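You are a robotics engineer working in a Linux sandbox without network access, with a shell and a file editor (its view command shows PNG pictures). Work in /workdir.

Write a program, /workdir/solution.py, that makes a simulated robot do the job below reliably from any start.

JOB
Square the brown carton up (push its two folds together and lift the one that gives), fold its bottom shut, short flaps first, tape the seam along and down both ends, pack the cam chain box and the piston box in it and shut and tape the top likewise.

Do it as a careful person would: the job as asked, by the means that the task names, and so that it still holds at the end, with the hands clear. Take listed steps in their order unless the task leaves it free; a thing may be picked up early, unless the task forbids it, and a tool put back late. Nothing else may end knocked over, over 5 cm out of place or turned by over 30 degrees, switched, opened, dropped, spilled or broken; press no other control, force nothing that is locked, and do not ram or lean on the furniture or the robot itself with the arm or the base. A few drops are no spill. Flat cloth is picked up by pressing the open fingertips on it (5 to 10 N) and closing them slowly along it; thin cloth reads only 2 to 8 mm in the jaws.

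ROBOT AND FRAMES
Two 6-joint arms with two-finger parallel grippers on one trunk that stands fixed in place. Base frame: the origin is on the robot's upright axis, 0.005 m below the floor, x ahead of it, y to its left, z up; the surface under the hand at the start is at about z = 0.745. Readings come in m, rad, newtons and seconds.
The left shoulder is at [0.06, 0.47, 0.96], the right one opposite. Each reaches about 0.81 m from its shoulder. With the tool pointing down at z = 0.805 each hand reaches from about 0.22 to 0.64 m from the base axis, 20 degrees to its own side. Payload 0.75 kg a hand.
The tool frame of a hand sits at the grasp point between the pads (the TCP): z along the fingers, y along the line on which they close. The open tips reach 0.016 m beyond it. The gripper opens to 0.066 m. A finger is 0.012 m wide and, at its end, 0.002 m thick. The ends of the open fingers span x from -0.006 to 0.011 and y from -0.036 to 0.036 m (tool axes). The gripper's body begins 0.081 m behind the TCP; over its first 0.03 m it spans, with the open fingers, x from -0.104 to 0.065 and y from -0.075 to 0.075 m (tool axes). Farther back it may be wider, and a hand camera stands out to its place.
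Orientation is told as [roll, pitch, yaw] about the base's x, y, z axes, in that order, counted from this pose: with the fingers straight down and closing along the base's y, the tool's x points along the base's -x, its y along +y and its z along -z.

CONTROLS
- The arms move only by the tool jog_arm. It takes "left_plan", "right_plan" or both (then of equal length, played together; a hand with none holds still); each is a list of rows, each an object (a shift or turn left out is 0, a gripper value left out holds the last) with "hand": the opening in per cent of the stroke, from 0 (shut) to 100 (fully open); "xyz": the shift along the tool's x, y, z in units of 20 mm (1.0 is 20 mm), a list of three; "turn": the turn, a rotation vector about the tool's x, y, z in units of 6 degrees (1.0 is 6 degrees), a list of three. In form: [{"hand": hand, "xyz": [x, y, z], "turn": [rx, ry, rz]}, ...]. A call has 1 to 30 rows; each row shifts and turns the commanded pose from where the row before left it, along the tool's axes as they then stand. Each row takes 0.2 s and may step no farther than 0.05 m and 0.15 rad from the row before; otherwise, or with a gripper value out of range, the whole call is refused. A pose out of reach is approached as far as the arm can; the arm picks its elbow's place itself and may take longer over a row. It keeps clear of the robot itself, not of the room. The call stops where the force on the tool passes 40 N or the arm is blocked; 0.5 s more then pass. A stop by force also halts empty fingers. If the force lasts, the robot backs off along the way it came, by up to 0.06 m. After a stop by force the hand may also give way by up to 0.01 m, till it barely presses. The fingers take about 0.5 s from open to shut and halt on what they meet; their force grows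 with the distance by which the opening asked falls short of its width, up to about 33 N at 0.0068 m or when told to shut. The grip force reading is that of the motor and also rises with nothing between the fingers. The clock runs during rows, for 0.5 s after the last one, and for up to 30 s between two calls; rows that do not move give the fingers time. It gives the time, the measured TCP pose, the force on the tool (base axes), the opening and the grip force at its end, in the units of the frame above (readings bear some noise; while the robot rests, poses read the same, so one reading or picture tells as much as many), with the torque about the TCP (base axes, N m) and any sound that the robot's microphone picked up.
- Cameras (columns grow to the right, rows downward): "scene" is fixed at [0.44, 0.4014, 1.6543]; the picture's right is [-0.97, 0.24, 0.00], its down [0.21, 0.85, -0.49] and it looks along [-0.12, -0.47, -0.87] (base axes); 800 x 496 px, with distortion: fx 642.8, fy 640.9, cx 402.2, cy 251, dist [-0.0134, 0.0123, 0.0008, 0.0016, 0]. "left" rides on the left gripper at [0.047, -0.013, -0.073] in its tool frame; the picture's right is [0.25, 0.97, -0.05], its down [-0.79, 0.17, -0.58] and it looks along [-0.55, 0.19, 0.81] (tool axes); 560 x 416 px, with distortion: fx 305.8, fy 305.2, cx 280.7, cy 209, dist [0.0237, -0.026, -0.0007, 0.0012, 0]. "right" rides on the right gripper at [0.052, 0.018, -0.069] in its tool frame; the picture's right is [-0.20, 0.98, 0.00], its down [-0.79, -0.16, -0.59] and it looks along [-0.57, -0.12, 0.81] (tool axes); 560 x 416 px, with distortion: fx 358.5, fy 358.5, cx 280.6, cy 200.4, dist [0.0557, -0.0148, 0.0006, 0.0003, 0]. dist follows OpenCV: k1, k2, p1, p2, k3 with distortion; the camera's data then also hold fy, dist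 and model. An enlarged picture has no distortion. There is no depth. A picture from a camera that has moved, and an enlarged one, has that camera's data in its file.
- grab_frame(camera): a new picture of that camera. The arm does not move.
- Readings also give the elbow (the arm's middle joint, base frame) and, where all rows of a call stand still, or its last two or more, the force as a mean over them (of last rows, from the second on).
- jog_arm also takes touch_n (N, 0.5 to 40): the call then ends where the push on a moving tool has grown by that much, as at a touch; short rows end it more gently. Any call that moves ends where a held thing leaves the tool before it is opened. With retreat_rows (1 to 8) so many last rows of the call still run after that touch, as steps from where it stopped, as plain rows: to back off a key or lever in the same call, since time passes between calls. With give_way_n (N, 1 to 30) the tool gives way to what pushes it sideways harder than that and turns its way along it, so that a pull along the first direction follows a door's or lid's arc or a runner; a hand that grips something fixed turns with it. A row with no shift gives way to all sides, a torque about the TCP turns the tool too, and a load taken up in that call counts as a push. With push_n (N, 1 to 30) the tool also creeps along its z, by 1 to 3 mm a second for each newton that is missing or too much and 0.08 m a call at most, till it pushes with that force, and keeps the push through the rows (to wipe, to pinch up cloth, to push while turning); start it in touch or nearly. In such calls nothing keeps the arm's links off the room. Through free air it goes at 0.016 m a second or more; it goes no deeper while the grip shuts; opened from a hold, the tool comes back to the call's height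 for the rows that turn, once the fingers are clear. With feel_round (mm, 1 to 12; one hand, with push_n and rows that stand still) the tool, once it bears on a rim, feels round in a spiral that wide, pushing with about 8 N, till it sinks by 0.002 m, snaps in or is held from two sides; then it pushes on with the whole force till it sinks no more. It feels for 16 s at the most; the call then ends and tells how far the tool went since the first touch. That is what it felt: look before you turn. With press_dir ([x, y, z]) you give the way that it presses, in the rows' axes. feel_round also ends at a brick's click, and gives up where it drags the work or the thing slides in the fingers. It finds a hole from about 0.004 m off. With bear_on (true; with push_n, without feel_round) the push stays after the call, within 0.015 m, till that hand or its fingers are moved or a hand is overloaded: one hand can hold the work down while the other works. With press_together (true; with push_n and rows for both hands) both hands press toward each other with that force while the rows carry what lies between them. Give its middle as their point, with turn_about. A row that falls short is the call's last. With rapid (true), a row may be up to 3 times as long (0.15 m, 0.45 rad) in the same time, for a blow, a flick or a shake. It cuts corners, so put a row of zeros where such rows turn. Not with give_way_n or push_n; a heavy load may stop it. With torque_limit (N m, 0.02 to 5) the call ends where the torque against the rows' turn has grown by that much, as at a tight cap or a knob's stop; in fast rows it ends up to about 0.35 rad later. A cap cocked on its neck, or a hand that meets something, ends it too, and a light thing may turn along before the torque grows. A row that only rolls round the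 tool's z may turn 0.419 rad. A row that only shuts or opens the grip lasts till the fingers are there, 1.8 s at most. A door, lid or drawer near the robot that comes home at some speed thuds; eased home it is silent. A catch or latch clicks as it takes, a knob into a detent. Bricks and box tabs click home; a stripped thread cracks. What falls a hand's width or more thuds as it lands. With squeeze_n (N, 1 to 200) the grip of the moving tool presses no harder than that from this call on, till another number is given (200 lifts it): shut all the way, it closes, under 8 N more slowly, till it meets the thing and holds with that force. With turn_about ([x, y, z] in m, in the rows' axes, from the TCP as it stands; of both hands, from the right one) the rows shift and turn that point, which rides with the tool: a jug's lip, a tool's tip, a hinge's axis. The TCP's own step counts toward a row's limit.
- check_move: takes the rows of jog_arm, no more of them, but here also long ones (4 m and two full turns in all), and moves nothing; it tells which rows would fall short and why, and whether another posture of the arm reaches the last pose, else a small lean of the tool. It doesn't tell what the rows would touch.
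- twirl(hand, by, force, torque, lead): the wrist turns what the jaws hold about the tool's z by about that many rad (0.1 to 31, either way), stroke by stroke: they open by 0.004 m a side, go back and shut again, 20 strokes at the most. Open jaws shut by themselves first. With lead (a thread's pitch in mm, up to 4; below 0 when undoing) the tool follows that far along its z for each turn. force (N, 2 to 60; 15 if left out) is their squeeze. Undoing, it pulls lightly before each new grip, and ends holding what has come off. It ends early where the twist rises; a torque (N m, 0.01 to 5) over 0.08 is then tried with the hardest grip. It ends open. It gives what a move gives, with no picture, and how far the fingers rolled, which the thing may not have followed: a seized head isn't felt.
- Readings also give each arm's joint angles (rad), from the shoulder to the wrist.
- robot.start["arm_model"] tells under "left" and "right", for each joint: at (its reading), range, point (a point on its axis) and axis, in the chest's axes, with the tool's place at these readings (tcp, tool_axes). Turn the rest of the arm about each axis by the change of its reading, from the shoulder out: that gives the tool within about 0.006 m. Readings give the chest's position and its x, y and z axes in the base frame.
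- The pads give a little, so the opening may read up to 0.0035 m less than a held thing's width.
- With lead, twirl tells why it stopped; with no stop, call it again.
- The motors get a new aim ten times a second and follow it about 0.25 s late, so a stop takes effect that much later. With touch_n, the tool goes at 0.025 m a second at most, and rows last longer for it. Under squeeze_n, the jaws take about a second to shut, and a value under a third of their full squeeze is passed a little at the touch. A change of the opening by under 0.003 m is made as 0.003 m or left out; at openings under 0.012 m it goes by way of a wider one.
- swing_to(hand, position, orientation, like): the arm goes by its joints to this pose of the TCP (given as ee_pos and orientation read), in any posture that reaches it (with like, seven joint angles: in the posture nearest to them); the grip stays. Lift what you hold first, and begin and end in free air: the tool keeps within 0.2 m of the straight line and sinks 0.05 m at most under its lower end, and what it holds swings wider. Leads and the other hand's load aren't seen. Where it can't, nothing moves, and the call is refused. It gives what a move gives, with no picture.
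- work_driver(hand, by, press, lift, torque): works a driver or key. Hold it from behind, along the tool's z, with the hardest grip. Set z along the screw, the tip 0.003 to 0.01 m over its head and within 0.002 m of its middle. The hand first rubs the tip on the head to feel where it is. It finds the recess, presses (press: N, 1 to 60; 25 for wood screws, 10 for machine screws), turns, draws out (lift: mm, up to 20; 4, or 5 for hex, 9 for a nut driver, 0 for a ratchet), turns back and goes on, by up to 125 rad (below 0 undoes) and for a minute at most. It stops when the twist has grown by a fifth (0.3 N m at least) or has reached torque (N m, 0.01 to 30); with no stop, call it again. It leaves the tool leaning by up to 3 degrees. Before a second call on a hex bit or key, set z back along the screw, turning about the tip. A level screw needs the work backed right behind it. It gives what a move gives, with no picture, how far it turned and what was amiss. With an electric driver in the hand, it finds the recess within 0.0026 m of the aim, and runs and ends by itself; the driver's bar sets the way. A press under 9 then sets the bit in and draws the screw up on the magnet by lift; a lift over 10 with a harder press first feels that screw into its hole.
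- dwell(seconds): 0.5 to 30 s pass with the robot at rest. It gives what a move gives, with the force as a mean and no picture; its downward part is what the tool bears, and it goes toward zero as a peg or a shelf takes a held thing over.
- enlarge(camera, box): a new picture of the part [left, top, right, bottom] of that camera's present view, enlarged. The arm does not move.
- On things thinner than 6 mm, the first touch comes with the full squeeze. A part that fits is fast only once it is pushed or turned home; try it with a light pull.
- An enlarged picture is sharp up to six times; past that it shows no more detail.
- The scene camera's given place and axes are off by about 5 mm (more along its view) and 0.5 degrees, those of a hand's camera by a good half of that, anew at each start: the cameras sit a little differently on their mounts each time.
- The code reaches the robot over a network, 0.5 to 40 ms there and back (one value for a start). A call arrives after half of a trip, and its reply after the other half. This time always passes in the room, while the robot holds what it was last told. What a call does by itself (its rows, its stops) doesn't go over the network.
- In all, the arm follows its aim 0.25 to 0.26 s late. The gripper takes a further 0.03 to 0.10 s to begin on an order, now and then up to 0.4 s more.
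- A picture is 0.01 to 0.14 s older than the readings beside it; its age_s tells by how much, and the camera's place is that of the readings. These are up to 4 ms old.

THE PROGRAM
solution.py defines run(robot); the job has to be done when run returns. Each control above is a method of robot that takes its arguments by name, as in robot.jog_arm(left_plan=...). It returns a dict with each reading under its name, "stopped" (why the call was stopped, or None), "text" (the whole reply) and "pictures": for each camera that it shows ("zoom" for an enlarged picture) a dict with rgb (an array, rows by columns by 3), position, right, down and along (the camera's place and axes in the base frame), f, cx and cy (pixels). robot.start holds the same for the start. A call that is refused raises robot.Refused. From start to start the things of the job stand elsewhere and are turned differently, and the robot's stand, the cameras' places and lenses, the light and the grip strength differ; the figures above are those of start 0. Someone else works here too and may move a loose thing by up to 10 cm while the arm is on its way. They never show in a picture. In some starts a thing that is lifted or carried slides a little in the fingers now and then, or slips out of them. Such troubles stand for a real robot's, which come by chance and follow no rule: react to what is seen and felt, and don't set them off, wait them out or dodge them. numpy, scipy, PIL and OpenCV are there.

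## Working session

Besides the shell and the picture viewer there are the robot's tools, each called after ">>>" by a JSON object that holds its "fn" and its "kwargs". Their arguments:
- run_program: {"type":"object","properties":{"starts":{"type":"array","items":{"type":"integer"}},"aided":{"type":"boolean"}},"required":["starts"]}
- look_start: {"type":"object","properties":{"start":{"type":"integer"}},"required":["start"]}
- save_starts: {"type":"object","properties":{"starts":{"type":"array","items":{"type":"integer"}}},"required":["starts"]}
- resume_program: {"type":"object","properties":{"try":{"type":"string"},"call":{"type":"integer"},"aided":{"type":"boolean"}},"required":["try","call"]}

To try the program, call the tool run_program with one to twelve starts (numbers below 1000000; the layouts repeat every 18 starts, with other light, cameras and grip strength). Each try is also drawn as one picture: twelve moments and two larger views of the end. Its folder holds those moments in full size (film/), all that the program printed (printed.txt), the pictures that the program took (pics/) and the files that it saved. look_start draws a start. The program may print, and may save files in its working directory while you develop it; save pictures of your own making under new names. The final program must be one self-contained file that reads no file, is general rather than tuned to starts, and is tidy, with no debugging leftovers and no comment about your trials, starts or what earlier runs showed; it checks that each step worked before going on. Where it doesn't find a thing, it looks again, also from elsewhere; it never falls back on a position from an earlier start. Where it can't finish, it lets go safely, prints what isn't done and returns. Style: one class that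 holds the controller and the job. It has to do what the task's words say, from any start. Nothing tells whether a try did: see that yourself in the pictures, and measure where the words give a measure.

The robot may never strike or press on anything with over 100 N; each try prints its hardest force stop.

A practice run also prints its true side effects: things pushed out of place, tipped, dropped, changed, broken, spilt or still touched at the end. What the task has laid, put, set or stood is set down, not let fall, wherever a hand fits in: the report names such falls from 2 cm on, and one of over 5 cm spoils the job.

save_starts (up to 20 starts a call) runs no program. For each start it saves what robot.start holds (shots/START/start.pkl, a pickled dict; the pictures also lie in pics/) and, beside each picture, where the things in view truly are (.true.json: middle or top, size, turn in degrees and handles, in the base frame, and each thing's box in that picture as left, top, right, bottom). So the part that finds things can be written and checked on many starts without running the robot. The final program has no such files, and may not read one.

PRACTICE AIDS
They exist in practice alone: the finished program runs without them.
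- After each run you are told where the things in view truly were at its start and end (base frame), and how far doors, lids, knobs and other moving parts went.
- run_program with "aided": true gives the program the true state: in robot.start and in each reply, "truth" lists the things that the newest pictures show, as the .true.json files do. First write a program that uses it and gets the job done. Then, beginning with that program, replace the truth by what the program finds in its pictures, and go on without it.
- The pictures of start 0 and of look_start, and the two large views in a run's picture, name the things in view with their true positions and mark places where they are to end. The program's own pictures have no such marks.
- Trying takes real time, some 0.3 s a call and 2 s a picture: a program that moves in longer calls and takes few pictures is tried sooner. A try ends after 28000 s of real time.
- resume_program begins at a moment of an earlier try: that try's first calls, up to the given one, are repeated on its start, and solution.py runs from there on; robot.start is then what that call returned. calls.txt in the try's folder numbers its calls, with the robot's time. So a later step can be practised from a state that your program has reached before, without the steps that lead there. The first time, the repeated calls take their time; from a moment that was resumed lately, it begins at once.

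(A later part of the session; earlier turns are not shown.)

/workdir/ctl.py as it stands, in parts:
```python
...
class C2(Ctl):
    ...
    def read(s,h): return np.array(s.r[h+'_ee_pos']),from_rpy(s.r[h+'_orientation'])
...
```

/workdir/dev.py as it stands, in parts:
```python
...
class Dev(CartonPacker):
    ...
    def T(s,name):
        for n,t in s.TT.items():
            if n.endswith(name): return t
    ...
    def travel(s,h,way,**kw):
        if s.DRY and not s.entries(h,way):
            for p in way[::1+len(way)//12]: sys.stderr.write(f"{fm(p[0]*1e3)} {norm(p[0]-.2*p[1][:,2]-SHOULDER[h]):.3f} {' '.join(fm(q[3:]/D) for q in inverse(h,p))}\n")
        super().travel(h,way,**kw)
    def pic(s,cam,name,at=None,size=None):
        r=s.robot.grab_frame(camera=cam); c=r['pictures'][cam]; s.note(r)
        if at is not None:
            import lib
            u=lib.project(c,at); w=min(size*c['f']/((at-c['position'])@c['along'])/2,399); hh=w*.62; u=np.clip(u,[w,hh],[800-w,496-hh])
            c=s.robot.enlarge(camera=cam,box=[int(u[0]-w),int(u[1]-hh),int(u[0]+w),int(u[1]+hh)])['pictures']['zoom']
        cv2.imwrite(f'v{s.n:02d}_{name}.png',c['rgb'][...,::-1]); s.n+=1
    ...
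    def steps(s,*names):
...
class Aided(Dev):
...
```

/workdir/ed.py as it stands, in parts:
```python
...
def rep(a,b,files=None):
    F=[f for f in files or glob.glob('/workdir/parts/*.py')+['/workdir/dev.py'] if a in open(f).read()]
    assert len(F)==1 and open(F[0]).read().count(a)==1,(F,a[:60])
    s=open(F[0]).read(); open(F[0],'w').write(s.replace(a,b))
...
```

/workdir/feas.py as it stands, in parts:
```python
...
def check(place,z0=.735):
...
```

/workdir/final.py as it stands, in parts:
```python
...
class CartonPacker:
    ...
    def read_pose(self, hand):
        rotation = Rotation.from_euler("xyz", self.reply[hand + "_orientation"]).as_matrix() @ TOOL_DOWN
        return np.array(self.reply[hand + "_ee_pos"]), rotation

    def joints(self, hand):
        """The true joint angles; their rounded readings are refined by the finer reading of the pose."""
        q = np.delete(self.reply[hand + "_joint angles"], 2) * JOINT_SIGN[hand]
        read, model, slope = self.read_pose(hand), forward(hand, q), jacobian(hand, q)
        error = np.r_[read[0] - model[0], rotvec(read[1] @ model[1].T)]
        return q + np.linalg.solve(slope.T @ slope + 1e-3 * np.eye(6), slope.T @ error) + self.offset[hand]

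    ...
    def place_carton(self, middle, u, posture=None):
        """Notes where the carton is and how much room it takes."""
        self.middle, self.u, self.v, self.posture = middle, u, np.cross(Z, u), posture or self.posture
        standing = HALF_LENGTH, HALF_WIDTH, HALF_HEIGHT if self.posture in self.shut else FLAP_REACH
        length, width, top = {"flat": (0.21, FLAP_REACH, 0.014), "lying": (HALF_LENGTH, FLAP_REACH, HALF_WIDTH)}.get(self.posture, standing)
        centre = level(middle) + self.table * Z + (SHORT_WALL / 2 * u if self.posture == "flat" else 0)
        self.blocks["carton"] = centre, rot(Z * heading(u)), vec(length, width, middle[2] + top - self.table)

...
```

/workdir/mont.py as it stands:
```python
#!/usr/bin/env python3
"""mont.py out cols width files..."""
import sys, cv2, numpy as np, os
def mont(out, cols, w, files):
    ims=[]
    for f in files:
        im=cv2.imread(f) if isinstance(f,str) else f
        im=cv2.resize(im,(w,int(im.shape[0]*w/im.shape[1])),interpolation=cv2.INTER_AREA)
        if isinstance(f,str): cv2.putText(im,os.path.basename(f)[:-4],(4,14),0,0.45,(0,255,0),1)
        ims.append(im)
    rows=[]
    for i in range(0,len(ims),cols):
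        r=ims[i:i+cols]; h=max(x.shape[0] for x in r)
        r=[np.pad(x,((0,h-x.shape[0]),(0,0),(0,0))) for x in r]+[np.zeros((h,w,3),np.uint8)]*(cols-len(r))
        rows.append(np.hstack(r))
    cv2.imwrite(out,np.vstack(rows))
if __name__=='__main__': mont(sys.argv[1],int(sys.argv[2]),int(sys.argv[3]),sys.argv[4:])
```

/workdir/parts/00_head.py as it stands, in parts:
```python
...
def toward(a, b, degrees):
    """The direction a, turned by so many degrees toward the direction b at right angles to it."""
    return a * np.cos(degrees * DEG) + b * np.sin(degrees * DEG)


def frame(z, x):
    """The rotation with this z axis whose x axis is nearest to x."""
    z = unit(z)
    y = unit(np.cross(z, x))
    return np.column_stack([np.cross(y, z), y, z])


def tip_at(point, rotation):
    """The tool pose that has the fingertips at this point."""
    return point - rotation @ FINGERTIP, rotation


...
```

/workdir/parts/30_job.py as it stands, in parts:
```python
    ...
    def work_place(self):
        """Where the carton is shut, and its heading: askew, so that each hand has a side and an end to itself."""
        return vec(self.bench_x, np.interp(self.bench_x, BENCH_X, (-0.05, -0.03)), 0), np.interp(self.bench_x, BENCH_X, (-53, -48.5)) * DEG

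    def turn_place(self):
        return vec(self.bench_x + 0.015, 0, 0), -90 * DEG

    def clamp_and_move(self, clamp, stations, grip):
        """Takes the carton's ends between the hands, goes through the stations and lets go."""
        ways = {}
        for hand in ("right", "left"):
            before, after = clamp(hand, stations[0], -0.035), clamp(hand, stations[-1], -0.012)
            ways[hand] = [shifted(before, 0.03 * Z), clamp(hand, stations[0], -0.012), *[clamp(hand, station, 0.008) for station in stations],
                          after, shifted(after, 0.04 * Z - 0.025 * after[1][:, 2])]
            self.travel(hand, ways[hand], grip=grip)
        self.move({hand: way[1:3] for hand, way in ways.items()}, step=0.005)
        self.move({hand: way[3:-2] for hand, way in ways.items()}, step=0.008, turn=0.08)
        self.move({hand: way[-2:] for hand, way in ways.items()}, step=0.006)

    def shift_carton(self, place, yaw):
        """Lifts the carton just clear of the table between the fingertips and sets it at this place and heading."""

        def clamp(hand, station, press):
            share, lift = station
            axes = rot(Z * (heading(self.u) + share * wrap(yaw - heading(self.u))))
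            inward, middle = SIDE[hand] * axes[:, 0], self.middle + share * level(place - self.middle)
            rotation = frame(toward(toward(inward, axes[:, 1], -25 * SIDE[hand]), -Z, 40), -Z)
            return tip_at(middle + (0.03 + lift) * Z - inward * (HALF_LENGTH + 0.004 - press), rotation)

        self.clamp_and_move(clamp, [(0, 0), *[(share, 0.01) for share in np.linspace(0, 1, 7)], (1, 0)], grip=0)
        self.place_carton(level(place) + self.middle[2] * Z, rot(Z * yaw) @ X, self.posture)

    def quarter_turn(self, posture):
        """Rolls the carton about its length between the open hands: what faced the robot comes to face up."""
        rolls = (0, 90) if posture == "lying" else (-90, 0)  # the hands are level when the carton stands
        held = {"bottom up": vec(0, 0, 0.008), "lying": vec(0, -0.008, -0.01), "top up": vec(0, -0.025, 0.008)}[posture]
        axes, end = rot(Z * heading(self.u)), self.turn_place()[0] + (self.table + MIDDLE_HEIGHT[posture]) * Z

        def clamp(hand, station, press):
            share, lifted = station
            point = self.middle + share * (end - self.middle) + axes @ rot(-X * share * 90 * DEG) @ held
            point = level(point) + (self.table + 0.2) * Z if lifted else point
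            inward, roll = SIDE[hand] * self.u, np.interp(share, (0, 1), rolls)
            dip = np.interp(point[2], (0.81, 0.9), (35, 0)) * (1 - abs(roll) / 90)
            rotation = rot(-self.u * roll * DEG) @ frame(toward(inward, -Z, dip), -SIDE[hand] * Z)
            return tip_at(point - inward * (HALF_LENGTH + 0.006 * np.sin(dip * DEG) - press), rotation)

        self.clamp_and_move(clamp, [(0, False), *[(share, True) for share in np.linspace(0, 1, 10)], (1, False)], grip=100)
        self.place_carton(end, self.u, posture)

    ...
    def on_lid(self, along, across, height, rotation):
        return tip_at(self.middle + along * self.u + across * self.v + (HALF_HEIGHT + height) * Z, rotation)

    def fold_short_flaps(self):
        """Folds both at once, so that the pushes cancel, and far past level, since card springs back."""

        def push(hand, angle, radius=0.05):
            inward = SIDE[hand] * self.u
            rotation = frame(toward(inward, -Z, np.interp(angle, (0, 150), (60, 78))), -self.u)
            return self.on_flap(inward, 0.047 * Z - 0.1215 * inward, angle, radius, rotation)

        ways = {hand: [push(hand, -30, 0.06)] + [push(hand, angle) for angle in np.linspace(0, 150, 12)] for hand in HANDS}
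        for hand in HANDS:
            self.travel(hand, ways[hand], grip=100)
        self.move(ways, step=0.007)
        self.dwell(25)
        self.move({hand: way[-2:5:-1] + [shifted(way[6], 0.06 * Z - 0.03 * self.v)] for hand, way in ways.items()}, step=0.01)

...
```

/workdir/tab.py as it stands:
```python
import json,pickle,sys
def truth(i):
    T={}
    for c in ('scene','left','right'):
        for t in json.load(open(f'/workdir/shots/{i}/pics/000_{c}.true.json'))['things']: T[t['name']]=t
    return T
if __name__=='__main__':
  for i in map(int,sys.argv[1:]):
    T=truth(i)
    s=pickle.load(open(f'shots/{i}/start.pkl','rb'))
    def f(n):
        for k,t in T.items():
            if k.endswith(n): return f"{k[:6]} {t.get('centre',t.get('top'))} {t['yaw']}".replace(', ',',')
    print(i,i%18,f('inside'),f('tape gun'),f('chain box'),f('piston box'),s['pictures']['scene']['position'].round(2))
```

```bash
cd /workdir && cat dev.py && cat solution.py && cat full.py && cat dry.py && cat ed.py last.py build.sh
```

```text
"""Dev subclass: truth, logs, resume."""
import sys,os,glob,pickle,traceback,copy,time
from final import *
import final
np.set_printoptions(precision=4,suppress=True,linewidth=200)
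A=vec; D=DEG
OFF={14:{'left':A(5.8,0,-3.2,-5.1,-4.7,-14.7),'right':A(17.4,.1,-4.9,-52.5,-4.4,-25.4)},
     5:{'left':A(17.7,-5.8,-.6,-39.5,7.2,-33.8),'right':A(10.6,-4.4,-5.6,-32.6,14.3,-3.1)},
     12:{'left':A(-10,19,-4,27.3,8.8,-34.9),'right':A(16.4,15.4,-.3,-60.1,14.5,-13.2)}}
fm=lambda v,n=0:'('+' '.join(f'{x:.{n}f}' for x in v)+')'
def loadall(f):
    f=open(f,'rb'); o=[]
    while True:
        try: o.append(pickle.load(f))
        except EOFError: return o
def true_carton(TT):
    L,Rr=TT['brown carton left wall'],TT['brown carton right wall']; l,r=A(*L['centre']),A(*Rr['centre'])
    return (l+r)/2,unit(r-l),-unit(A(*L['axis'])),min(L['time'],Rr['time'])
class Dev(CartonPacker):
    def __init__(s,robot):
        sys.stdout=open('log.txt','w',buffering=1); s.DRY='dry' in os.getcwd(); s.start=int(os.getcwd().split('start')[-1]); s.TT={}; s.n=0; s.low={}
        if robot.start['time_s']==0:
            super().__init__(robot); s.take_reply(dict(robot.start,text='')); s.fresh=True
        else:
            for d in sorted(glob.glob(f'/workdir/runs/*start{s.start}/marks.pkl'))[::-1]:
                m=[t for t in loadall(d) if abs(robot.start['time_s']-t['reply']['time_s'])<.06 and max(abs(A(*robot.start[h+'_ee_pos'])-t['reply'][h+'_ee_pos']).max() for h in HANDS)<.001]
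                if m: dry=s.DRY; super().__init__(robot); s.__dict__.update(m[-1]); s.DRY=dry; s.fresh=False; s.n=0; print('from',d.split('/')[-2]); break
            else: raise KeyError('no state')
        if s.DRY: robot.c=s
    def take_reply(s,r):
        super().take_reply(r); s.note(r); s.snd+=''.join(l for l in r['text'].splitlines() if 'heard' in l)
        if s.DRY: s.sounds+='rip'
    def note(s,r):
        for t in r.get('truth',[]): s.TT[t['name']]=dict(t,time=s.reply['time_s'])
    def T(s,name):
        for n,t in s.TT.items():
            if n.endswith(name): return t
    def mark(s,tag):
        s.dwell(.5); low=' '.join(f'{k}:{v*1e3:.0f}' for k,v in s.low.items() if v<.012); s.low={}
        pickle.dump({k:({a:b for a,b in v.items() if a!='pictures'} if k=='reply' else v) for k,v in s.__dict__.items() if k!='robot'},open('marks.pkl','ab'))
        print('MARK',tag,f"@{s.reply['time_s']}@",s.state(),low and 'LOW '+low)
    def state(s):
        if s.DRY or 'brown carton right wall' not in s.TT or 'brown carton left wall' not in s.TT: return ''
        now=s.reply['time_s']-.01; g=lambda n:(lambda t:f"{t['now']:.0f}"+'?'*(t['time']<now) if t else '-')(s.TT.get('brown carton '+n))
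        m,u,t,tm=true_carton(s.TT)
        return f"w{g('left wall')} "+' '.join(k[0]+'['+' '.join(g(f'{n} {k} flap') for n in ('left','right','front','back'))+']' for k in ('bottom','top'))+f" {fm(m*1e3)}{heading(u)/D:.0f} t{fm(t,2)}"+'?'*(tm<now)
    def change(s):
        import re
        a=re.findall(r'w\S+|.\[.*?\]|t?\(.*?\)\S*',s.state().replace('?','').replace('-0 ','0 ').replace('-0]','0]').replace('-0.00','0.00')); o=[x for x in a if x not in getattr(s,'was',[])]; s.was=a; return ' '.join(o)
    def show(s,tag='',hands=HANDS):
        snd=s.snd.replace('heard:','').replace(' ','').replace('rip','r').replace(',',''); s.snd=''
        if not s.DRY: print(' ',tag,' '.join(h[0]+fm(s.lag(h)@np.c_[s.u,s.v,Z]*1e3)+f'{s.force(h):.0f}N' for h in hands),s.change(),snd)
    verbose=inmove=False; snd=''
    def play(s,paths,grip=None):
        for st in zip(*paths.values()):
            q=dict(s.goal,**dict(zip(paths,st)))
            for h in paths if s.DRY else ():
                if s.inmove: s.low[h[0]+'.q5']=min(s.low.get(h[0]+'.q5',9),abs(q[h][4])/D/1e3)
                for k,g in zip([*s.blocks,'arm','fore','column'],s.clearances(h,q[h],s.arm_balls(OTHER[h],q[OTHER[h]]))):
                    if k not in ('carton','clutter'): k=h[0]+'.'+k.split()[0]; s.low[k]=min(s.low.get(k,9),g)
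        super().play(paths,grip)
    def move(s,ways,**kw):
        s.inmove=True; super().move(ways,**kw); s.inmove=False
        if s.verbose and not(isinstance(s,Fine) and list(ways)==['right'] and s.load['right'][0]):
            f=[f for f in traceback.extract_stack() if not f.name.startswith('move')][-1]; f.name[:4] in ('pick','park') or s.show(f'{f.lineno}',tuple(ways))
    def press_down(s,*a,**k):
        if not s.DRY: super().press_down(*a,**k)
    def travel(s,h,way,**kw):
        if s.DRY and not s.entries(h,way):
            for p in way[::1+len(way)//12]: sys.stderr.write(f"{fm(p[0]*1e3)} {norm(p[0]-.2*p[1][:,2]-SHOULDER[h]):.3f} {' '.join(fm(q[3:]/D) for q in inverse(h,p))}\n")
        super().travel(h,way,**kw)
    def pic(s,cam,name,at=None,size=None):
        r=s.robot.grab_frame(camera=cam); c=r['pictures'][cam]; s.note(r)
        if at is not None:
            import lib
            u=lib.project(c,at); w=min(size*c['f']/((at-c['position'])@c['along'])/2,399); hh=w*.62; u=np.clip(u,[w,hh],[800-w,496-hh])
            c=s.robot.enlarge(camera=cam,box=[int(u[0]-w),int(u[1]-hh),int(u[0]+w),int(u[1]+hh)])['pictures']['zoom']
        cv2.imwrite(f'v{s.n:02d}_{name}.png',c['rgb'][...,::-1]); s.n+=1
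    def picc(s,n): s.pic('scene',n,s.middle,.5)
    def steps(s,*names):
        for n in names:
            n,*a=n if isinstance(n,tuple) else (n,)
            try: getattr(s,n)(*a)
            except RuntimeError as e:
                if s.DRY: raise
                print('FAIL',n,e,[f.lineno for f in traceback.extract_tb(e.__traceback__)][1:]); s.show(); s.pic('scene','fail'); s.pic('left','l'); s.pic('right','r'); return False
            if not n.startswith(('find','pic')): s.mark(n)
        return True
class Aided(Dev):
    def block(s,t): return A(*t['centre']),rot(Z*t['yaw']*D),A(*t['size'])/2
    def survey(s,x=.38):
        s.offset={h:OFF.get(s.start,{h:np.zeros(6)})[h]*1e-3 for h in HANDS}; s.anchor()
        s.table=s.T('piston box')['foot_top_z'][0]; s.bench_x=x
        s.blocks['table']=A(.6,0,s.table-.05),np.eye(3),A(.5,1.2,.05)
        for n in (*BOXES,'gun','leaflet'):
            if s.T(n): s.blocks[n]=s.block(s.T(n))
        t=s.T('brown carton'); s.place_carton(A(*t['centre'][:2],s.table),rot(Z*t['yaw']*D)@X,'flat')
    def find_carton(s,posture=None):
        posture=posture or s.posture; s.place_carton(s.middle,s.u,posture)
        if s.DRY: return
        m,u,t,_=true_carton(s.TT)
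        if posture=='flat': u=np.cross(t,Z); m=level(A(*s.T('left wall')['centre'])+.035*u)+s.table*Z
        s.place_carton(m,unit(level(u)),posture)
    def find_box(s,n):
        if not s.DRY: s.blocks[n]=s.block(s.T(n))
    def find_gun(s): s.find_box('gun')
    def true_grasp(s):
        G=s.T('gun'); p,R=s.pose('right'); g=(A(*G['centre'])-p)@R; d=g-(A(*G['handles'][0])-p)@R; x=unit(d*A(1,0,1))
        print('   grasp',fm(g*1e3),round(np.arctan2(x[2],x[0])/D,1),round(d[1]*1e3,1),'STALE'*(G['time']<s.reply['time_s']-.01))
        return g,np.column_stack([x,-Y,np.cross(x,-Y)])
    def find_roller(s):
        if not s.DRY: s.pic('left','roller'); s.gun_in_hand=s.true_grasp()
    def gun_state(s):
        G=s.T('gun'); p,R=s.pose('right'); c=A(*G['centre']); d=c-A(*G['handles'][0]); m,u,t,_=true_carton(s.TT); u=unit(level(u)); v=np.cross(Z,u)
        z=R@s.gun_in_hand[1][:,2]; d=d-z*(d@z); x=rot(z*-np.arctan2(.0175,.094))@unit(d); Rg=np.c_[x,np.cross(z,x),z]; r=c+Rg@ROLLER-m; dd=(c-A(*G['handles'][0]))@R
        return f"{fm(A(r@u,r@v,r[2]-HALF_HEIGHT)*1e3)} b{np.arctan2(x@u,-x[2])/D:.0f} d{np.arctan2(-dd[1],np.hypot(dd[0],dd[2]))/D-10.5:.1f} x{((c-p)@R)[0]*1e3:.0f} s{np.arctan2(dd[2],dd[0])/D:.0f} T{A(*s.reply['right_ft_torque'])@R[:,2]:.2f} o{s.opening('right')*1e3:.1f}"
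class Fine(Aided):
    """splits the moves of the stroke"""
    chunk=30; pics=999; k=0
    def play(s,paths,grip=None):
        if s.DRY or not s.inmove or list(paths)!=['right'] or not any(f.name=='tape_seam' for f in traceback.extract_stack()): return super().play(paths,grip)
        P=paths['right']
        for i in range(0,len(P),s.chunk):
            super().play({'right':P[i:i+s.chunk]},grip); s.k+=1
            print('  ',s.k,s.gun_state(),end=''); s.show('',('right',))
            if s.k%s.pics==0: s.pic('scene',f'k{s.k}',s.middle+.07*Z,.5)
import sys; sys.path.insert(0,'/workdir')
from dev import *
class T(Fine):
    def picn(s,n):
        s.travel('left',[s.on_lid(-.22,.03,.02,frame(toward(s.u,-Z,35),Z))],grip=100); s.pic('left',n)
        if not s.DRY: pickle.dump((s.robot.grab_frame(camera='left'),s.joints('left'),s.read_pose('left'),s.TT),open(n+'.pkl','wb'))
def run(robot):
    c=T(robot); c.verbose=True
    shut=lambda p:[('find_carton',p),'fold_short_flaps',('find_carton',p),'fold_long_flaps',('find_carton','shut'),'find_gun','take_gun','tape_seam','put_gun_back']
    c.steps('tape_seam','put_gun_back',('picc','taped'),('picn','near'),
      ('find_carton','shut'),'lay_down',('picc','lying'),('find_carton','lying'),('stand_up','top up'),('find_carton','top up'),('pack','cam chain box',20),('pack','piston box',-16),('picc','packed'),*shut('top up'),('picc','end'),('picn','near2'))
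import sys; sys.path.insert(0,'/workdir')
from dev import *
def run(robot):
    c=Aided(robot); c.verbose=True; x=float(os.environ.get('BX',.38))
    shut=lambda p:[('find_carton',p),'fold_short_flaps',('find_carton',p),'fold_long_flaps',('find_carton','shut'),'find_gun','take_gun','tape_seam','put_gun_back']
    c.steps('drag_flat',('find_carton','flat'),'open_folds','set_creases',('find_carton','lying'),('stand_up','bottom up'),*shut('bottom up'),
      ('find_carton','shut'),'lay_down',('find_carton','lying'),('stand_up','top up'),('find_carton','top up'),('pack','cam chain box',20),('pack','piston box',-16),*shut('top up'))
"""python3 dry.py RUN CALL | START : kinematic dry run of solution.py (reach, path and clearance only)."""
import sys,os,runpy,shutil
sys.path.insert(0,'/workdir'); os.system('/workdir/build.sh')
from dev import *
if len(sys.argv)>2:
    d=glob.glob(f'/workdir/runs/{sys.argv[1]}*')[0]; n=int(d.split('start')[-1])
    t=[float(l.split()[1]) for l in open(d+'/calls.txt') if l.split()[0]==sys.argv[2]][0]
    st=[x['reply'] for x in loadall(d+'/marks.pkl') if abs(x['reply']['time_s']-t)<.06][-1]
else: n=int(sys.argv[1]); st=None
S=pickle.load(open(f'/workdir/shots/{n%18}/start.pkl','rb'))
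if st is None:
    from tab import truth
    st=dict(S,truth=list(truth(n%18).values()))
class Robot:
    Refused=KeyError; start=dict(st,pictures=S['pictures']); t=st['time_s']; op={h:st[h+'_opening'] for h in HANDS}
    def __getattr__(s,name):
        def f(**kw):
            r=dict(st); s.t+=1; r['time_s']=s.t; r['stopped']=None; r['text']=''; c=s.c; r['pictures']=dict(S['pictures'])
            for h in HANDS:
                q=c.goal[h]-c.offset[h]; p,R=forward(h,q); r[h+'_ee_pos']=p.tolist(); r[h+'_orientation']=Rotation.from_matrix(R@TOOL_DOWN).as_euler('xyz').tolist()
                r[h+'_joint angles']=np.insert(q*JOINT_SIGN[h],2,0).tolist()
                for row in kw.get(h+'_plan',[]): s.op[h]=row.get('hand',s.op[h]/.00066)*.00066
                r[h+'_opening']=s.op[h]
            r['pictures']['zoom']=r['pictures'].get(kw.get('camera'))
            return r
        return f
w=f'/tmp/dry_start{n}'; shutil.rmtree(w,ignore_errors=True); os.makedirs(w); os.chdir(w); out=sys.stdout
try: runpy.run_path('/workdir/solution.py')['run'](Robot()); os.system("grep LOW log.txt | sed 's/@.*LOW//;s/MARK//' | tr '\n' ';'"); print('dry ok',file=out)
except Exception: print(''.join(l for l in traceback.format_exc().splitlines(True)[3:] if not l.startswith('    ')),file=out); os.system('tail -1 log.txt'); sys.exit(1)
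"""from ed import rep: exact, unique replacement in parts/*.py or dev.py"""
import glob,re
def rep(a,b,files=None):
    F=[f for f in files or glob.glob('/workdir/parts/*.py')+['/workdir/dev.py'] if a in open(f).read()]
    assert len(F)==1 and open(F[0]).read().count(a)==1,(F,a[:60])
    s=open(F[0]).read(); open(F[0],'w').write(s.replace(a,b))
def redef(name,text):
    """replace the def of that name (function or method) in parts by text"""
    for f in glob.glob('/workdir/parts/*.py'):
        s=open(f).read(); m=re.search(r'^( *)def '+name+r'\(.*\n(?:\n*\1 .*\n)*',s,re.M)
        if m: open(f,'w').write(s[:m.start()]+(text.strip('\n')+'\n' if text else '')+s[m.end()+(0 if text else 1 if m[1] else 2):]); return
    raise KeyError(name)
"""last.py [run] [cols] [width]: logs of the last run(s), marks turned into call numbers, and a montage of the saved pictures"""
import sys,glob,re,os
from mont import mont
a=sys.argv[1:]; R=sorted(glob.glob('/workdir/runs/*'))
key=a.pop(0) if a and len(a[0])>=3 else os.path.basename(R[-1])[:3]
F=[]
for d in [r for r in R if os.path.basename(r)==key] or [r for r in R if os.path.basename(r).startswith(key)]:
    C=[(float(l.split()[1]),l.split()[0]) for l in open(d+'/calls.txt') if 'dwell' in l]
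    print('==',os.path.basename(d))
    print(re.sub(r'@([\d.]+)@',lambda m:'#'+min(C,key=lambda c:abs(c[0]-float(m[1])))[1],open(d+'/log.txt').read()).replace('MARK ','').replace('-0.00','0').replace('0.00','0').replace('1.00','1'),end='')
    F+=sorted(glob.glob(d+'/v*.png'))
if F: mont('/workdir/view/a.png',int(a[0]) if a else 3,int(a[1]) if a[1:] else 500,F)
#!/bin/bash
cd /workdir; cat parts/*.py > final.py
```

```bash
cd /workdir && python3 - <<'E'
s=open('dev.py').read()
s=s.replace("class Fine(Aided):","""    def to_work(s): s.shift_carton(*s.work_place())
    def to_turn(s): s.shift_carton(*s.turn_place())
    def picn(s,n):
        s.travel('left',[s.on_lid(-.22,.03,.02,frame(toward(s.u,-Z,35),Z))],grip=100); s.pic('left',n)
        if not s.DRY: pickle.dump((s.robot.grab_frame(camera='left'),s.joints('left'),s.read_pose('left'),s.TT),open(n+'.pkl','wb'))
FC='find_carton'
SHUT=[FC,'fold_short_flaps',FC,'fold_long_flaps',FC,'find_gun','take_gun','tape_seam','put_gun_back']
S_OPEN=['drag_flat',(FC,'flat'),'open_folds','set_creases']
S_BOT=[(FC,'lying'),('quarter_turn','bottom up'),FC,'to_work',*SHUT,('picc','taped'),('picn','near')]
S_FLIP=[FC,'to_turn',FC,('quarter_turn','lying'),('picc','lying'),FC,('quarter_turn','top up'),FC,'to_work']
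S_TOP=[FC,('pack','cam chain box',20),('pack','piston box',-16),('picc','packed'),*SHUT,('picc','end'),('picn','near2')]
class Fine(Aided):""")
open('dev.py','w').write(s)
open('solution.py','w').write("""import sys; sys.path.insert(0,'/workdir')
from dev import *
def run(robot):
    c=Fine(robot); c.verbose=True
    c.steps(*S_BOT,*S_FLIP,*S_TOP)
""")
open('full.py','w').write("""import sys; sys.path.insert(0,'/workdir')
from dev import *
def run(robot):
    c=Aided(robot); c.verbose=True; x=float(os.environ.get('BX',.38))
    c.steps(('survey',x),'park_boxes',*S_OPEN,*S_BOT,*S_FLIP,*S_TOP)
""")
E
python3 dry.py 041 59
```

```text
 take_gun  r.table:1 r.gun:-30; tape_seam  r.arm:9 l.arm:7; put_gun_back  r.table:-19 r.gun:-26; pack  l.table:-8 l.piston:11 l.cam:4; pack  l.table:-5 l.piston:3; take_gun  r.table:1 r.gun:-30; tape_seam  r.deck:10 r.arm:-10 l.arm:1; put_gun_back  r.table:-19 r.gun:-26;dry ok
```

>>> {"fn": "resume_program", "kwargs": {"try": "041_start14", "call": 59, "aided": true}}

```text
start 14: the program ran to its end; ended at 226 s after 34 calls; force stops 1, the hardest at 40 N; side effects: parts carton is still touched; parts carton back bottom is still touched; parts carton right bottom is still touched; picture: runs/049_start14/film.png
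truly, at the start (base frame, m): brown carton middle [0.39, -0.14, 0.749], turned -87.0 degrees; cam chain box middle [0.37, 0.198, 0.761], turned -102.0 degrees; brown carton inside top [0.346, -0.142, 0.836], turned -87.0 degrees; piston box middle [0.479, 0.224, 0.773], turned -32.0 degrees; brown carton left wall middle [0.389, -0.105, 0.756], turned to 2.0 degrees (shut 90.0, open 0.0); brown carton left bottom flap middle [0.299, -0.109, 0.756], turned to 0.0 degrees (shut 90.0, open 0.0); brown carton front bottom flap middle [0.297, -0.145, 0.749], turned to 0.0 degrees (shut 90.0, open 0.0); brown carton left top flap middle [0.479, -0.101, 0.756], turned to 0.0 degrees (shut 90.0, open 0.0); brown carton front top flap middle [0.484, -0.136, 0.749], turned to 0.0 degrees (shut 90.0, open 0.0); brown carton back wall middle [0.398, -0.31, 0.759], turned to 178.0 degrees (shut 90.0, open 0.0); brown carton back bottom flap middle [0.305, -0.314, 0.759], turned to 0.0 degrees (shut 90.0, open 0.0); brown carton back top flap middle [0.492, -0.306, 0.759], turned to 0.0 degrees (shut 90.0, open 0.0); brown carton right wall middle [0.4, -0.345, 0.752], turned to 2.0 degrees (shut 90.0, open 0.0); brown carton right bottom flap middle [0.31, -0.349, 0.752], turned to -0.0 degrees (shut 90.0, open 0.0); brown carton right top flap middle [0.49, -0.341, 0.752], turned to -0.0 degrees (shut 90.0, open 0.0); red tape gun middle [0.438, -0.503, 0.776], turned -14.0 degrees
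truly, at the end (base frame, m): brown carton middle [0.33, -0.112, 0.884], turned 27.0 degrees; brown carton inside top [0.29, -0.035, 0.928], turned 27.0 degrees; brown carton front bottom flap middle [0.33, -0.112, 0.978], turned to -0.1 degrees (shut 90.0, open 0.0); brown carton left wall middle [0.255, -0.087, 0.884], turned to 39.2 degrees (shut 90.0, open 0.0); brown carton left bottom flap middle [0.256, -0.087, 0.974], turned to 1.5 degrees (shut 90.0, open 0.0); brown carton back wall middle [0.396, 0.047, 0.884], turned to 140.8 degrees (shut 90.0, open 0.0); brown carton back bottom flap middle [0.396, 0.047, 0.977], turned to -0.7 degrees (shut 90.0, open 0.0); brown carton right bottom flap middle [0.47, 0.022, 0.974], turned to 2.6 degrees (shut 90.0, open 0.0); brown carton right wall middle [0.472, 0.021, 0.884], turned to 39.2 degrees (shut 90.0, open 0.0); brown carton left top flap middle [0.255, -0.087, 0.794], turned to 0.0 degrees (shut 90.0, open 0.0); brown carton back top flap middle [0.398, 0.043, 0.79], turned to 4.6 degrees (shut 90.0, open 0.0); brown carton front top flap middle [0.33, -0.113, 0.79], turned to -0.8 degrees (shut 90.0, open 0.0); brown carton right top flap middle [0.473, 0.02, 0.794], turned to -1.9 degrees (shut 90.0, open 0.0); carton leaflet middle [0.775, -0.204, 0.88], turned -101.0 degrees; red tape gun middle [0.438, -0.503, 0.776], turned -14.0 degrees
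truly, parts that move: brown carton left wall turns from 90 (shut) to 0 (open) degrees: 2 at the start, 2 to 90.1 on the way, 39.2 at the end; brown carton left bottom flap turns from 90 (shut) to 0 (open) degrees: 0 at the start, 0 to 1.5 on the way, 1.5 at the end; brown carton front bottom flap turns from 90 (shut) to 0 (open) degrees: 0 at the start, -0.1 to 0.2 on the way, -0.1 at the end; brown carton left top flap turns from 90 (shut) to 0 (open) degrees: 0 at the start, 0 to 0 on the way, 0 at the end; brown carton front top flap turns from 90 (shut) to 0 (open) degrees: 0 at the start, -0.8 to 1.1 on the way, -0.8 at the end; brown carton back wall turns from 90 (shut) to 0 (open) degrees: 178 at the start, 90 to 178 on the way, 140.8 at the end; brown carton back bottom flap turns from 90 (shut) to 0 (open) degrees: 0 at the start, -0.7 to 0 on the way, -0.7 at the end; brown carton back top flap turns from 90 (shut) to 0 (open) degrees: 0 at the start, -1 to 5 on the way, 4.6 at the end
```

```bash
cd /workdir && python3 last.py 049 3 500; cat runs/041_start14/log.txt | tail -30; sed -n 50,64p runs/041_start14/calls.txt | cut -c1-100; ls runs | tail -12
```

```text
== 049_start14
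from 041_start14
  567 r(9 8 1)24N l(-9 7 -2)26N w90 (398 -18 836)-89 
  568 r(10 8 3)27N l(-10 7 4)31N w88 t[0 0 0 1] (402 0 884)-88 t(0 0 -1) 
  569 r(1 1 1)15N l(-1 -1 1)15N t[0 0 1 0] (400 1 884)-88 
quarter_turn #71 w88 b[0 -0 0 0] t[0 -0 1 0] (400 1 884)-88 t(0 0 -1) 
  567 r(0 2 -0)14N l(-1 2 -1)16N w67 t[0 0 0 0] (386 2 884)-72 
  568 r(2 2 -0)7N l(1 -0 -1)6N w62 t[0 0 1 -1] (356 -46 884)-40 
  569 r(0 1 1)9N l(-1 1 1)9N  
to_work #80 w62 b[0 -0 0 0] t[0 -0 1 -1] (356 -46 884)-40 t(0 0 -1) 
FAIL fold_short_flaps a move was stopped (stopped in row 28 (right hand): the force on the tool passed its limit at 40 N (the readings are from after the stop); the commanded pose is now the measured one) [621, 63, 336, 132, 61, 303]
   l(0 0 0)2N r(0 -0 0)11N w39 b[2 3 0 -1] t[0 -2 -1 5] (364 -33 884)26 
  518 l(-1 1 -2)13N r(1 1 0)11N  
  519 l(-4 3 -2)19N r(4 3 1)9N (386 -84 754)-90 
  522 r(9 4 -0)19N (386 -83 754)-90 
  522 r(13 5 -1)23N (388 -82 754)-90 
  522 r(14 6 -3)20N (389 -81 754)-90 
  522 r(16 7 -4)22N w3 (390 -80 756)-90 
  522 r(18 9 -2)25N w4 (392 -78 758)-90 t(1.00 0.01 0.00) 
  522 r(19 8 -3)24N w6 (391 -78 760)-90 t(1.00 0.00 0.00) 
  522 r(21 6 -4)25N w8 (390 -77 764)-90 
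  522 r(22 7 -3)26N w12 (391 -76 769)-90 
  522 r(22 12 1)27N w19 (393 -73 779)-90 t(1.00 0.01 0.00) 
  522 r(18 12 6)24N w31 (394 -66 795)-89 
  525 r(0 5 8)13N w94 (390 10 837)-90 t(1.00 0.00 0.00) 
MARK open_folds @101.7@ w95 b[0 -0 0 0] t[0 -0 0 0] (390 9 837)-90 t(1.00 -0.00 -0.00) 
  535 l(-0 -0 -3)16N (388 10 836)-89 t(1.00 0.01 0.00) 
  537 l(0 2 6)17N (388 9 836)-89 
  538 r(1 1 -1)16N (388 8 836)-89 
  539 l(-1 2 -1)9N w133 (389 55 813)-89 
  541 l(1 2 4)14N w95 (390 2 835)-89 t(1.00 0.02 0.00) 
  542 l(-0 -0 -2)9N w82 (390 -18 835)-89 
MARK set_creases @127.7@ w82 b[0 -0 0 0] t[0 -0 0 0] (390 -18 835)-89 t(1.00 0.02 -0.00) 
  565 r(10 7 3)28N l(-9 7 -0)28N w90 (398 -18 836)-89 
  566 r(1 1 3)7N l(-1 -0 -0)12N w109 t[0 0 1 0] (325 -63 884)-78 t(0.00 0.00 -1.00) 
  567 r(2 1 -3)7N l(-1 -1 0)16N w96 (320 -63 884)-74 
MARK stand_up @169.3@ w96 b[0 0 0 -0] t[0 -0 1 0] (320 -63 884)-74 t(-0.00 -0.00 -1.00) 
  615 l(3 -0 4)9N r(-4 0 4)9N w90 b[150 148 0 0] t[0 0 2 0] (319 -62 884)-74 
  617 l(-0 3 -0)10N r(2 2 -1)9N b[92 90 0 0] 
MARK fold_short_flaps @221.8@ w90 b[92 90 0 -0] t[0 -0 2 -0] (319 -62 884)-74 t(-0.00 -0.00 -1.00) 
FAIL fold_long_flaps the left hand has no way to [ 0.44 -0.01  1.  ] [626, 70, 401]
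   l(-0 3 -0)10N r(2 2 -0)9N  
50 103.1 s jog_arm
51 109.9 s jog_arm
52 110.6 s jog_arm
53 112.3 s jog_arm
54 114.1 s jog_arm
55 117.6 s jog_arm
56 121.1 s dwell
57 124.7 s jog_arm
58 126.6 s jog_arm
59 127.7 s dwell
60 133.6 s jog_arm
61 135.8 s jog_arm
62 136.9 s jog_arm
63 138.5 s swing_to
64 140.2 s swing_to
038_start14
039_start14
040_start14
041_start14
042_start14
043_start14
044_start14
045_start14
046_start14
047_start14
048_start14
049_start14
```

```bash
cd /workdir && cat feas.py && python3 - <<'E'
from ed import *
rep("""            rotation = frame(toward(toward(inward, axes[:, 1], -25 * SIDE[hand]), -Z, 40), -Z)
            return tip_at(middle + (0.03 + lift) * Z - inward * (HALF_LENGTH + 0.004 - press), rotation)""",
"""            rotation = frame(toward(toward(inward, axes[:, 1], -25 * SIDE[hand]), -Z, 40), -inward)
            return tip_at(middle + (0.02 + lift) * Z - inward * (HALF_LENGTH + 0.004 - press), rotation)""")
rep("(1, 0)], grip=0)","(1, 0)])")
rep("(1, False)], grip=100)","(1, False)])")
rep("def clamp_and_move(self, clamp, stations, grip):","def clamp_and_move(self, clamp, stations):")
rep("self.travel(hand, ways[hand], grip=grip)","self.travel(hand, ways[hand], grip=100)")
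rep("SHUT=[FC,'fold_short_flaps',FC,","SHUT=[FC,'fold_short_flaps',FC,'to_work',FC,")
rep("('quarter_turn','bottom up'),FC,'to_work',","('quarter_turn','bottom up'),")
rep("('quarter_turn','top up'),FC,'to_work']","('quarter_turn','top up')]")
E
python3 dry.py 049 71
```

```text
"""kinematic margins of the steps at a work pose"""
from dev import *
from tab import truth
S=pickle.load(open('/workdir/shots/0/start.pkl','rb'))
def slab(t):
    c=A(*t['centre']); R=rot(Z*t['yaw']*D); n=R[:,1]*np.sign(R[0,1]); L,W,H=t['size']; up=unit(n*W/2+H*Z)
    return c-n*W/4,np.c_[np.cross(n,Z),up,np.cross(np.cross(n,Z),up)],A(L/2,np.hypot(W/2,H)/2,.002)
class Rb: start=S
class F(CartonPacker):
    def __init__(s,z0,place):
        super().__init__(Rb); s.table=z0; s.place=place; s.op={h:.066 for h in HANDS}; s.bench_x=min(place[0],.4); s.rec=[]; s.sounds='rip'
    def work_place(s): return A(*s.place[:2],0),s.place[2]*D
    def opening(s,h): return s.op[h]
    def joints(s,h): return s.goal[h] if hasattr(s,'goal') else super().joints(h)
    def grip(s,h,p,squeeze=0): s.op[h]=p*.00066
    def dwell(s,t): pass
    def find_roller(s): pass
    def play(s,paths,grip=None):
        s.sounds='rip'
        for h,P in paths.items():
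            if grip is not None: s.grip(h,grip)
            s.goal[h]=P[-1]; s.rec+=[(h,q,s.arm_balls(h,q)) for q in P[::-3]]
    def move(s,ways,step=0,turn=0,grip=None): super().move(ways,.02,.1,grip)
    def travel(s,h,way,grip=None,wrist=0):
        o=[q for q in s.entries(h,way) if q[4]*wrist>=0]
        if not o: raise RuntimeError(h)
        s.play({h:[min(o,key=lambda q:abs(q[3:]).sum())]},grip)
    def test(s,name,*a,extra=()):
        s.rec=[]
        try: getattr(s,name)(*a)
        except RuntimeError as e: return f'{name[:9]} X{str(e)[:1]}'
        reach=max(norm(chain(h,q)[1][3]-SHOULDER[h]) for h,q,_ in s.rec); jm=min(min((q-JOINT_LOW)[[0,1,3,4,5]].min(),(JOINT_HIGH-q).min()) for h,q,_ in s.rec)/D
        B=np.vstack([b for *_,b in s.rec]); d=block_distance(B,DECK).min()*1e3; q5=min(abs(q[4]) for h,q,_ in s.rec)/D
        o=f' r{reach*1e3:.0f}'*int(reach>.585)+f' j{jm:.0f}'*int(jm<9)+f' d{d:.0f}'*int(d<10)+f' s{q5:.0f}'*int(q5<10)
        for k,b in extra:
            g=block_distance(B,b).min()*1e3; o+=f' L{k}:{g:.0f}'*int(g<15)
        return o and name[:9]+o
LF=[(i,slab([t for n,t in truth(i).items() if 'leaflet' in n][0])) for i in range(18) if any('leaflet' in n for n in truth(i))]
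def check(place,z0=.735):
    s=F(z0,place); m,yaw=s.work_place(); u=rot(Z*yaw)@X; o=[]
    T=lambda *a:o.append(s.test(*a,extra=LF))
    for posture,h in (('bottom up',FLAP_REACH),('top up',HALF_HEIGHT)):
        o.append(posture[0].upper()+':')
        s.place_carton(A(s.bench_x+.015,-.01,z0+HALF_WIDTH),-Y,'lying'); T('quarter_turn',posture); T('shift_carton',m,yaw)
        s.place_carton(m+(z0+h)*Z,u,posture)
        if posture=='top up':
            s.pick_box=lambda n,l:BOXES[n]/2
            T('pack','cam chain box',20); T('pack','piston box',-16)
        T('fold_short_flaps'); T('fold_long_flaps')
        s.gun_in_hand=-GUN_IN_TOOL@GUN_GRIP,GUN_IN_TOOL; s.op['right']=.022
        s.held['right']=np.array([[*GUN_IN_TOOL@(p-GUN_GRIP),r] for p,r in [*[(ROLL+rot(Z*a)@A(.05,0,z),.004) for a in np.arange(0,6.3,.4) for z in (-.026,.026)],(GUN_GRIP-.09*X,.022)]])
        T('tape_seam'); s.held['right']=np.zeros((0,4))
        if posture=='bottom up': T('shift_carton',*s.turn_place()); T('quarter_turn','lying')
    print(place,' '.join(filter(None,o)))
 take_gun  r.table:1 r.gun:-30; tape_seam  r.arm:9 l.arm:7; put_gun_back  r.table:-19 r.gun:-26; pack  l.table:-8 l.piston:11 l.cam:4; pack  l.table:-5 l.piston:3; take_gun  r.table:1 r.gun:-30; tape_seam  r.deck:10 r.arm:-10 l.arm:1; put_gun_back  r.table:-19 r.gun:-26;dry ok
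```

```bash
cd /workdir && python3 - <<'E'
from ed import *
rep("""T('quarter_turn',posture); T('shift_carton',m,yaw)
        s.place_carton(m+(z0+h)*Z,u,posture)
""","""T('quarter_turn',posture)
""",['feas.py'])
rep("T('fold_short_flaps'); T('fold_long_flaps')","T('fold_short_flaps'); T('shift_carton',m,yaw); s.place_carton(m+(z0+h)*Z,u,posture); T('fold_long_flaps')",['feas.py'])
from feas import *
for p in ((.34,-.05,-53),(.37,-.039,-50.5),(.395,-.03,-48.5)): check(p)
E
```

```text
(0.34, -0.05, -53) B: T: shift_car d1 tape_seam d8 L0:7
(0.37, -0.039, -50.5) B: tape_seam L0:4 L10:6 T: tape_seam d8 L0:-23 L10:-10
(0.395, -0.03, -48.5) B: tape_seam L0:-15 L10:-5 T: pack r594 tape_seam d9 L0:-29 L2:-5 L10:-13
```

>>> {"fn": "resume_program", "kwargs": {"try": "049_start14", "call": 71, "aided": true}}

```text
start 14: the program ran to its end; ended at 277 s after 31 calls; force stops 0; side effects: none; picture: runs/050_start14/film.png
truly, at the start (base frame, m): brown carton middle [0.39, -0.14, 0.749], turned -87.0 degrees; cam chain box middle [0.37, 0.198, 0.761], turned -102.0 degrees; brown carton inside top [0.346, -0.142, 0.836], turned -87.0 degrees; piston box middle [0.479, 0.224, 0.773], turned -32.0 degrees; brown carton left wall middle [0.389, -0.105, 0.756], turned to 2.0 degrees (shut 90.0, open 0.0); brown carton left bottom flap middle [0.299, -0.109, 0.756], turned to 0.0 degrees (shut 90.0, open 0.0); brown carton front bottom flap middle [0.297, -0.145, 0.749], turned to 0.0 degrees (shut 90.0, open 0.0); brown carton left top flap middle [0.479, -0.101, 0.756], turned to 0.0 degrees (shut 90.0, open 0.0); brown carton front top flap middle [0.484, -0.136, 0.749], turned to 0.0 degrees (shut 90.0, open 0.0); brown carton back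 wall middle [0.398, -0.31, 0.759], turned to 178.0 degrees (shut 90.0, open 0.0); brown carton back bottom flap middle [0.305, -0.314, 0.759], turned to 0.0 degrees (shut 90.0, open 0.0); brown carton back top flap middle [0.492, -0.306, 0.759], turned to 0.0 degrees (shut 90.0, open 0.0); brown carton right wall middle [0.4, -0.345, 0.752], turned to 2.0 degrees (shut 90.0, open 0.0); brown carton right bottom flap middle [0.31, -0.349, 0.752], turned to -0.0 degrees (shut 90.0, open 0.0); brown carton right top flap middle [0.49, -0.341, 0.752], turned to -0.0 degrees (shut 90.0, open 0.0); red tape gun middle [0.438, -0.503, 0.776], turned -14.0 degrees
truly, at the end (base frame, m): brown carton middle [0.38, 0.068, 0.817], turned -79.0 degrees; cam chain box middle [0.447, 0.243, 0.761], turned -90.0 degrees; piston box middle [0.533, 0.24, 0.773], turned -90.0 degrees; brown carton front top flap middle [0.287, 0.05, 0.817], turned to -0.3 degrees (shut 90.0, open 0.0); brown carton left top flap middle [0.283, 0.092, 0.781], turned to 0.2 degrees (shut 90.0, open 0.0); brown carton right bottom flap middle [0.506, -0.111, 0.785], turned to -0.0 degrees (shut 90.0, open 0.0); brown carton right wall middle [0.417, -0.128, 0.785], turned to 22.1 degrees (shut 90.0, open 0.0); brown carton back bottom flap middle [0.501, -0.069, 0.75], turned to 0.8 degrees (shut 90.0, open 0.0); brown carton right top flap middle [0.329, -0.145, 0.785], turned to -0.0 degrees (shut 90.0, open 0.0); brown carton front bottom flap middle [0.472, 0.085, 0.818], turned to -1.1 degrees (shut 90.0, open 0.0); brown carton left bottom flap middle [0.46, 0.126, 0.781], turned to 0.0 degrees (shut 90.0, open 0.0); brown carton back top flap middle [0.317, -0.105, 0.75], turned to 0.8 degrees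 (shut 90.0, open 0.0); carton leaflet middle [0.775, -0.204, 0.88], turned -101.0 degrees; red tape gun middle [0.438, -0.503, 0.776], turned -14.0 degrees
truly, parts that move: brown carton left wall turns from 90 (shut) to 0 (open) degrees: 2 at the start, 2 to 90.1 on the way, 22.1 at the end; brown carton left bottom flap turns from 90 (shut) to 0 (open) degrees: 0 at the start, 0 to 0 on the way, 0 at the end; brown carton front bottom flap turns from 90 (shut) to 0 (open) degrees: 0 at the start, -2.1 to 0.4 on the way, -1.1 at the end; brown carton left top flap turns from 90 (shut) to 0 (open) degrees: 0 at the start, 0 to 0.2 on the way, 0.2 at the end; brown carton front top flap turns from 90 (shut) to 0 (open) degrees: 0 at the start, -0.9 to 0.6 on the way, -0.3 at the end; brown carton back wall turns from 90 (shut) to 0 (open) degrees: 178 at the start, 90 to 178 on the way, 157.9 at the end; brown carton back bottom flap turns from 90 (shut) to 0 (open) degrees: 0 at the start, 0 to 1.1 on the way, 0.8 at the end; brown carton back top flap turns from 90 (shut) to 0 (open) degrees: 0 at the start, 0 to 4.9 on the way, 0.8 at the end
```

```bash
cd /workdir && python3 last.py 050 3 500; sed -n 55,76p runs/050_start14/calls.txt | cut -c1-60 | tr '\n' ';'; echo; sed -n 55,76p runs/049_start14/calls.txt | cut -c1-60| tr '\n' ';'
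```

```text
== 050_start14
from 049_start14
  567 r(9 11 -0)24N l(-10 7 -1)26N t[0 0 -1 5] (409 1 884)-88 
  568 r(9 6 -4)22N l(-10 7 -4)21N t[0 0 -1 1] (400 2 876)-88 t(-1 -0.04 0) 
  569 r(-0 -1 0)17N l(-1 -1 1)16N w82 b[0 0 0 1] t[0 0 0 1] (406 6 835)-87 t(-1 -0.05 0) 
quarter_turn #80 w82 b[0 -0 0 1] t[0 -0 -0 1] (406 6 835)-87 t(-1 -0.05 0) 
  621 l(-0 -0 -1)8N r(1 0 -3)4N w29 (401 -4 792)-82 t(-0.99 -0.13 0) 
  623 l(-0 -0 0)10N r(-1 2 1)9N w33 (401 -7 796)-82 
fold_short_flaps #89 w33 b[0 -0 0 1] t[-0 0 -0 1] (401 -7 796)-82 t(-0.99 -0.13 0) 
  567 r(-0 1 0)14N l(1 1 1)15N w14 b[0 0 -2 1] (399 -2 772)-83 t(-0.99 -0.13 -0.01) 
  568 r(1 0 -0)16N l(0 -1 -1)7N b[0 0 -1 1] (394 -6 771)-79 t(-0.98 -0.19 0) 
  569 r(1 -0 1)8N l(0 0 2)14N w22 (394 -10 783)-79 
to_work #99 w22 b[0 -0 -1 1] t[0 -0 -0 1] (394 -10 783)-79 t(-0.98 -0.19 0) 
FAIL fold_long_flaps the left hand has no way to [0.52 0.03 0.89] [632, 71, 408]
   l(0 -0 2)15N r(1 -0 1)9N  
55 117.6 s jog_arm;56 121.1 s dwell;57 124.7 s jog_arm;58 126.6 s jog_arm;59 127.7 s dwell;60 133.6 s jog_arm;61 135.8 s jog_arm;62 136.9 s jog_arm;63 138.5 s swing_to;64 140.1 s swing_to;65 145.0 s jog_arm;66 147.9 s jog_arm;67 150.9 s jog_arm;68 157.5 s jog_arm;69 161.6 s jog_arm;70 164.8 s jog_arm;71 165.8 s dwell;72 169.1 s jog_arm;73 170.9 s jog_arm;74 174.6 s jog_arm;75 176.4 s jog_arm;76 179.4 s jog_arm;
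55 117.6 s jog_arm;56 121.1 s dwell;57 124.7 s jog_arm;58 126.6 s jog_arm;59 127.7 s dwell;60 133.6 s jog_arm;61 135.8 s jog_arm;62 136.9 s jog_arm;63 138.5 s swing_to;64 140.1 s swing_to;65 145.0 s jog_arm;66 147.9 s jog_arm;67 150.9 s jog_arm;68 157.5 s jog_arm;69 161.6 s jog_arm;70 164.8 s jog_arm;71 165.8 s dwell;72 172.4 s jog_arm;73 177.1 s jog_arm;74 179.3 s jog_arm;75 183.8 s jog_arm;76 186.0 s jog_arm;
```

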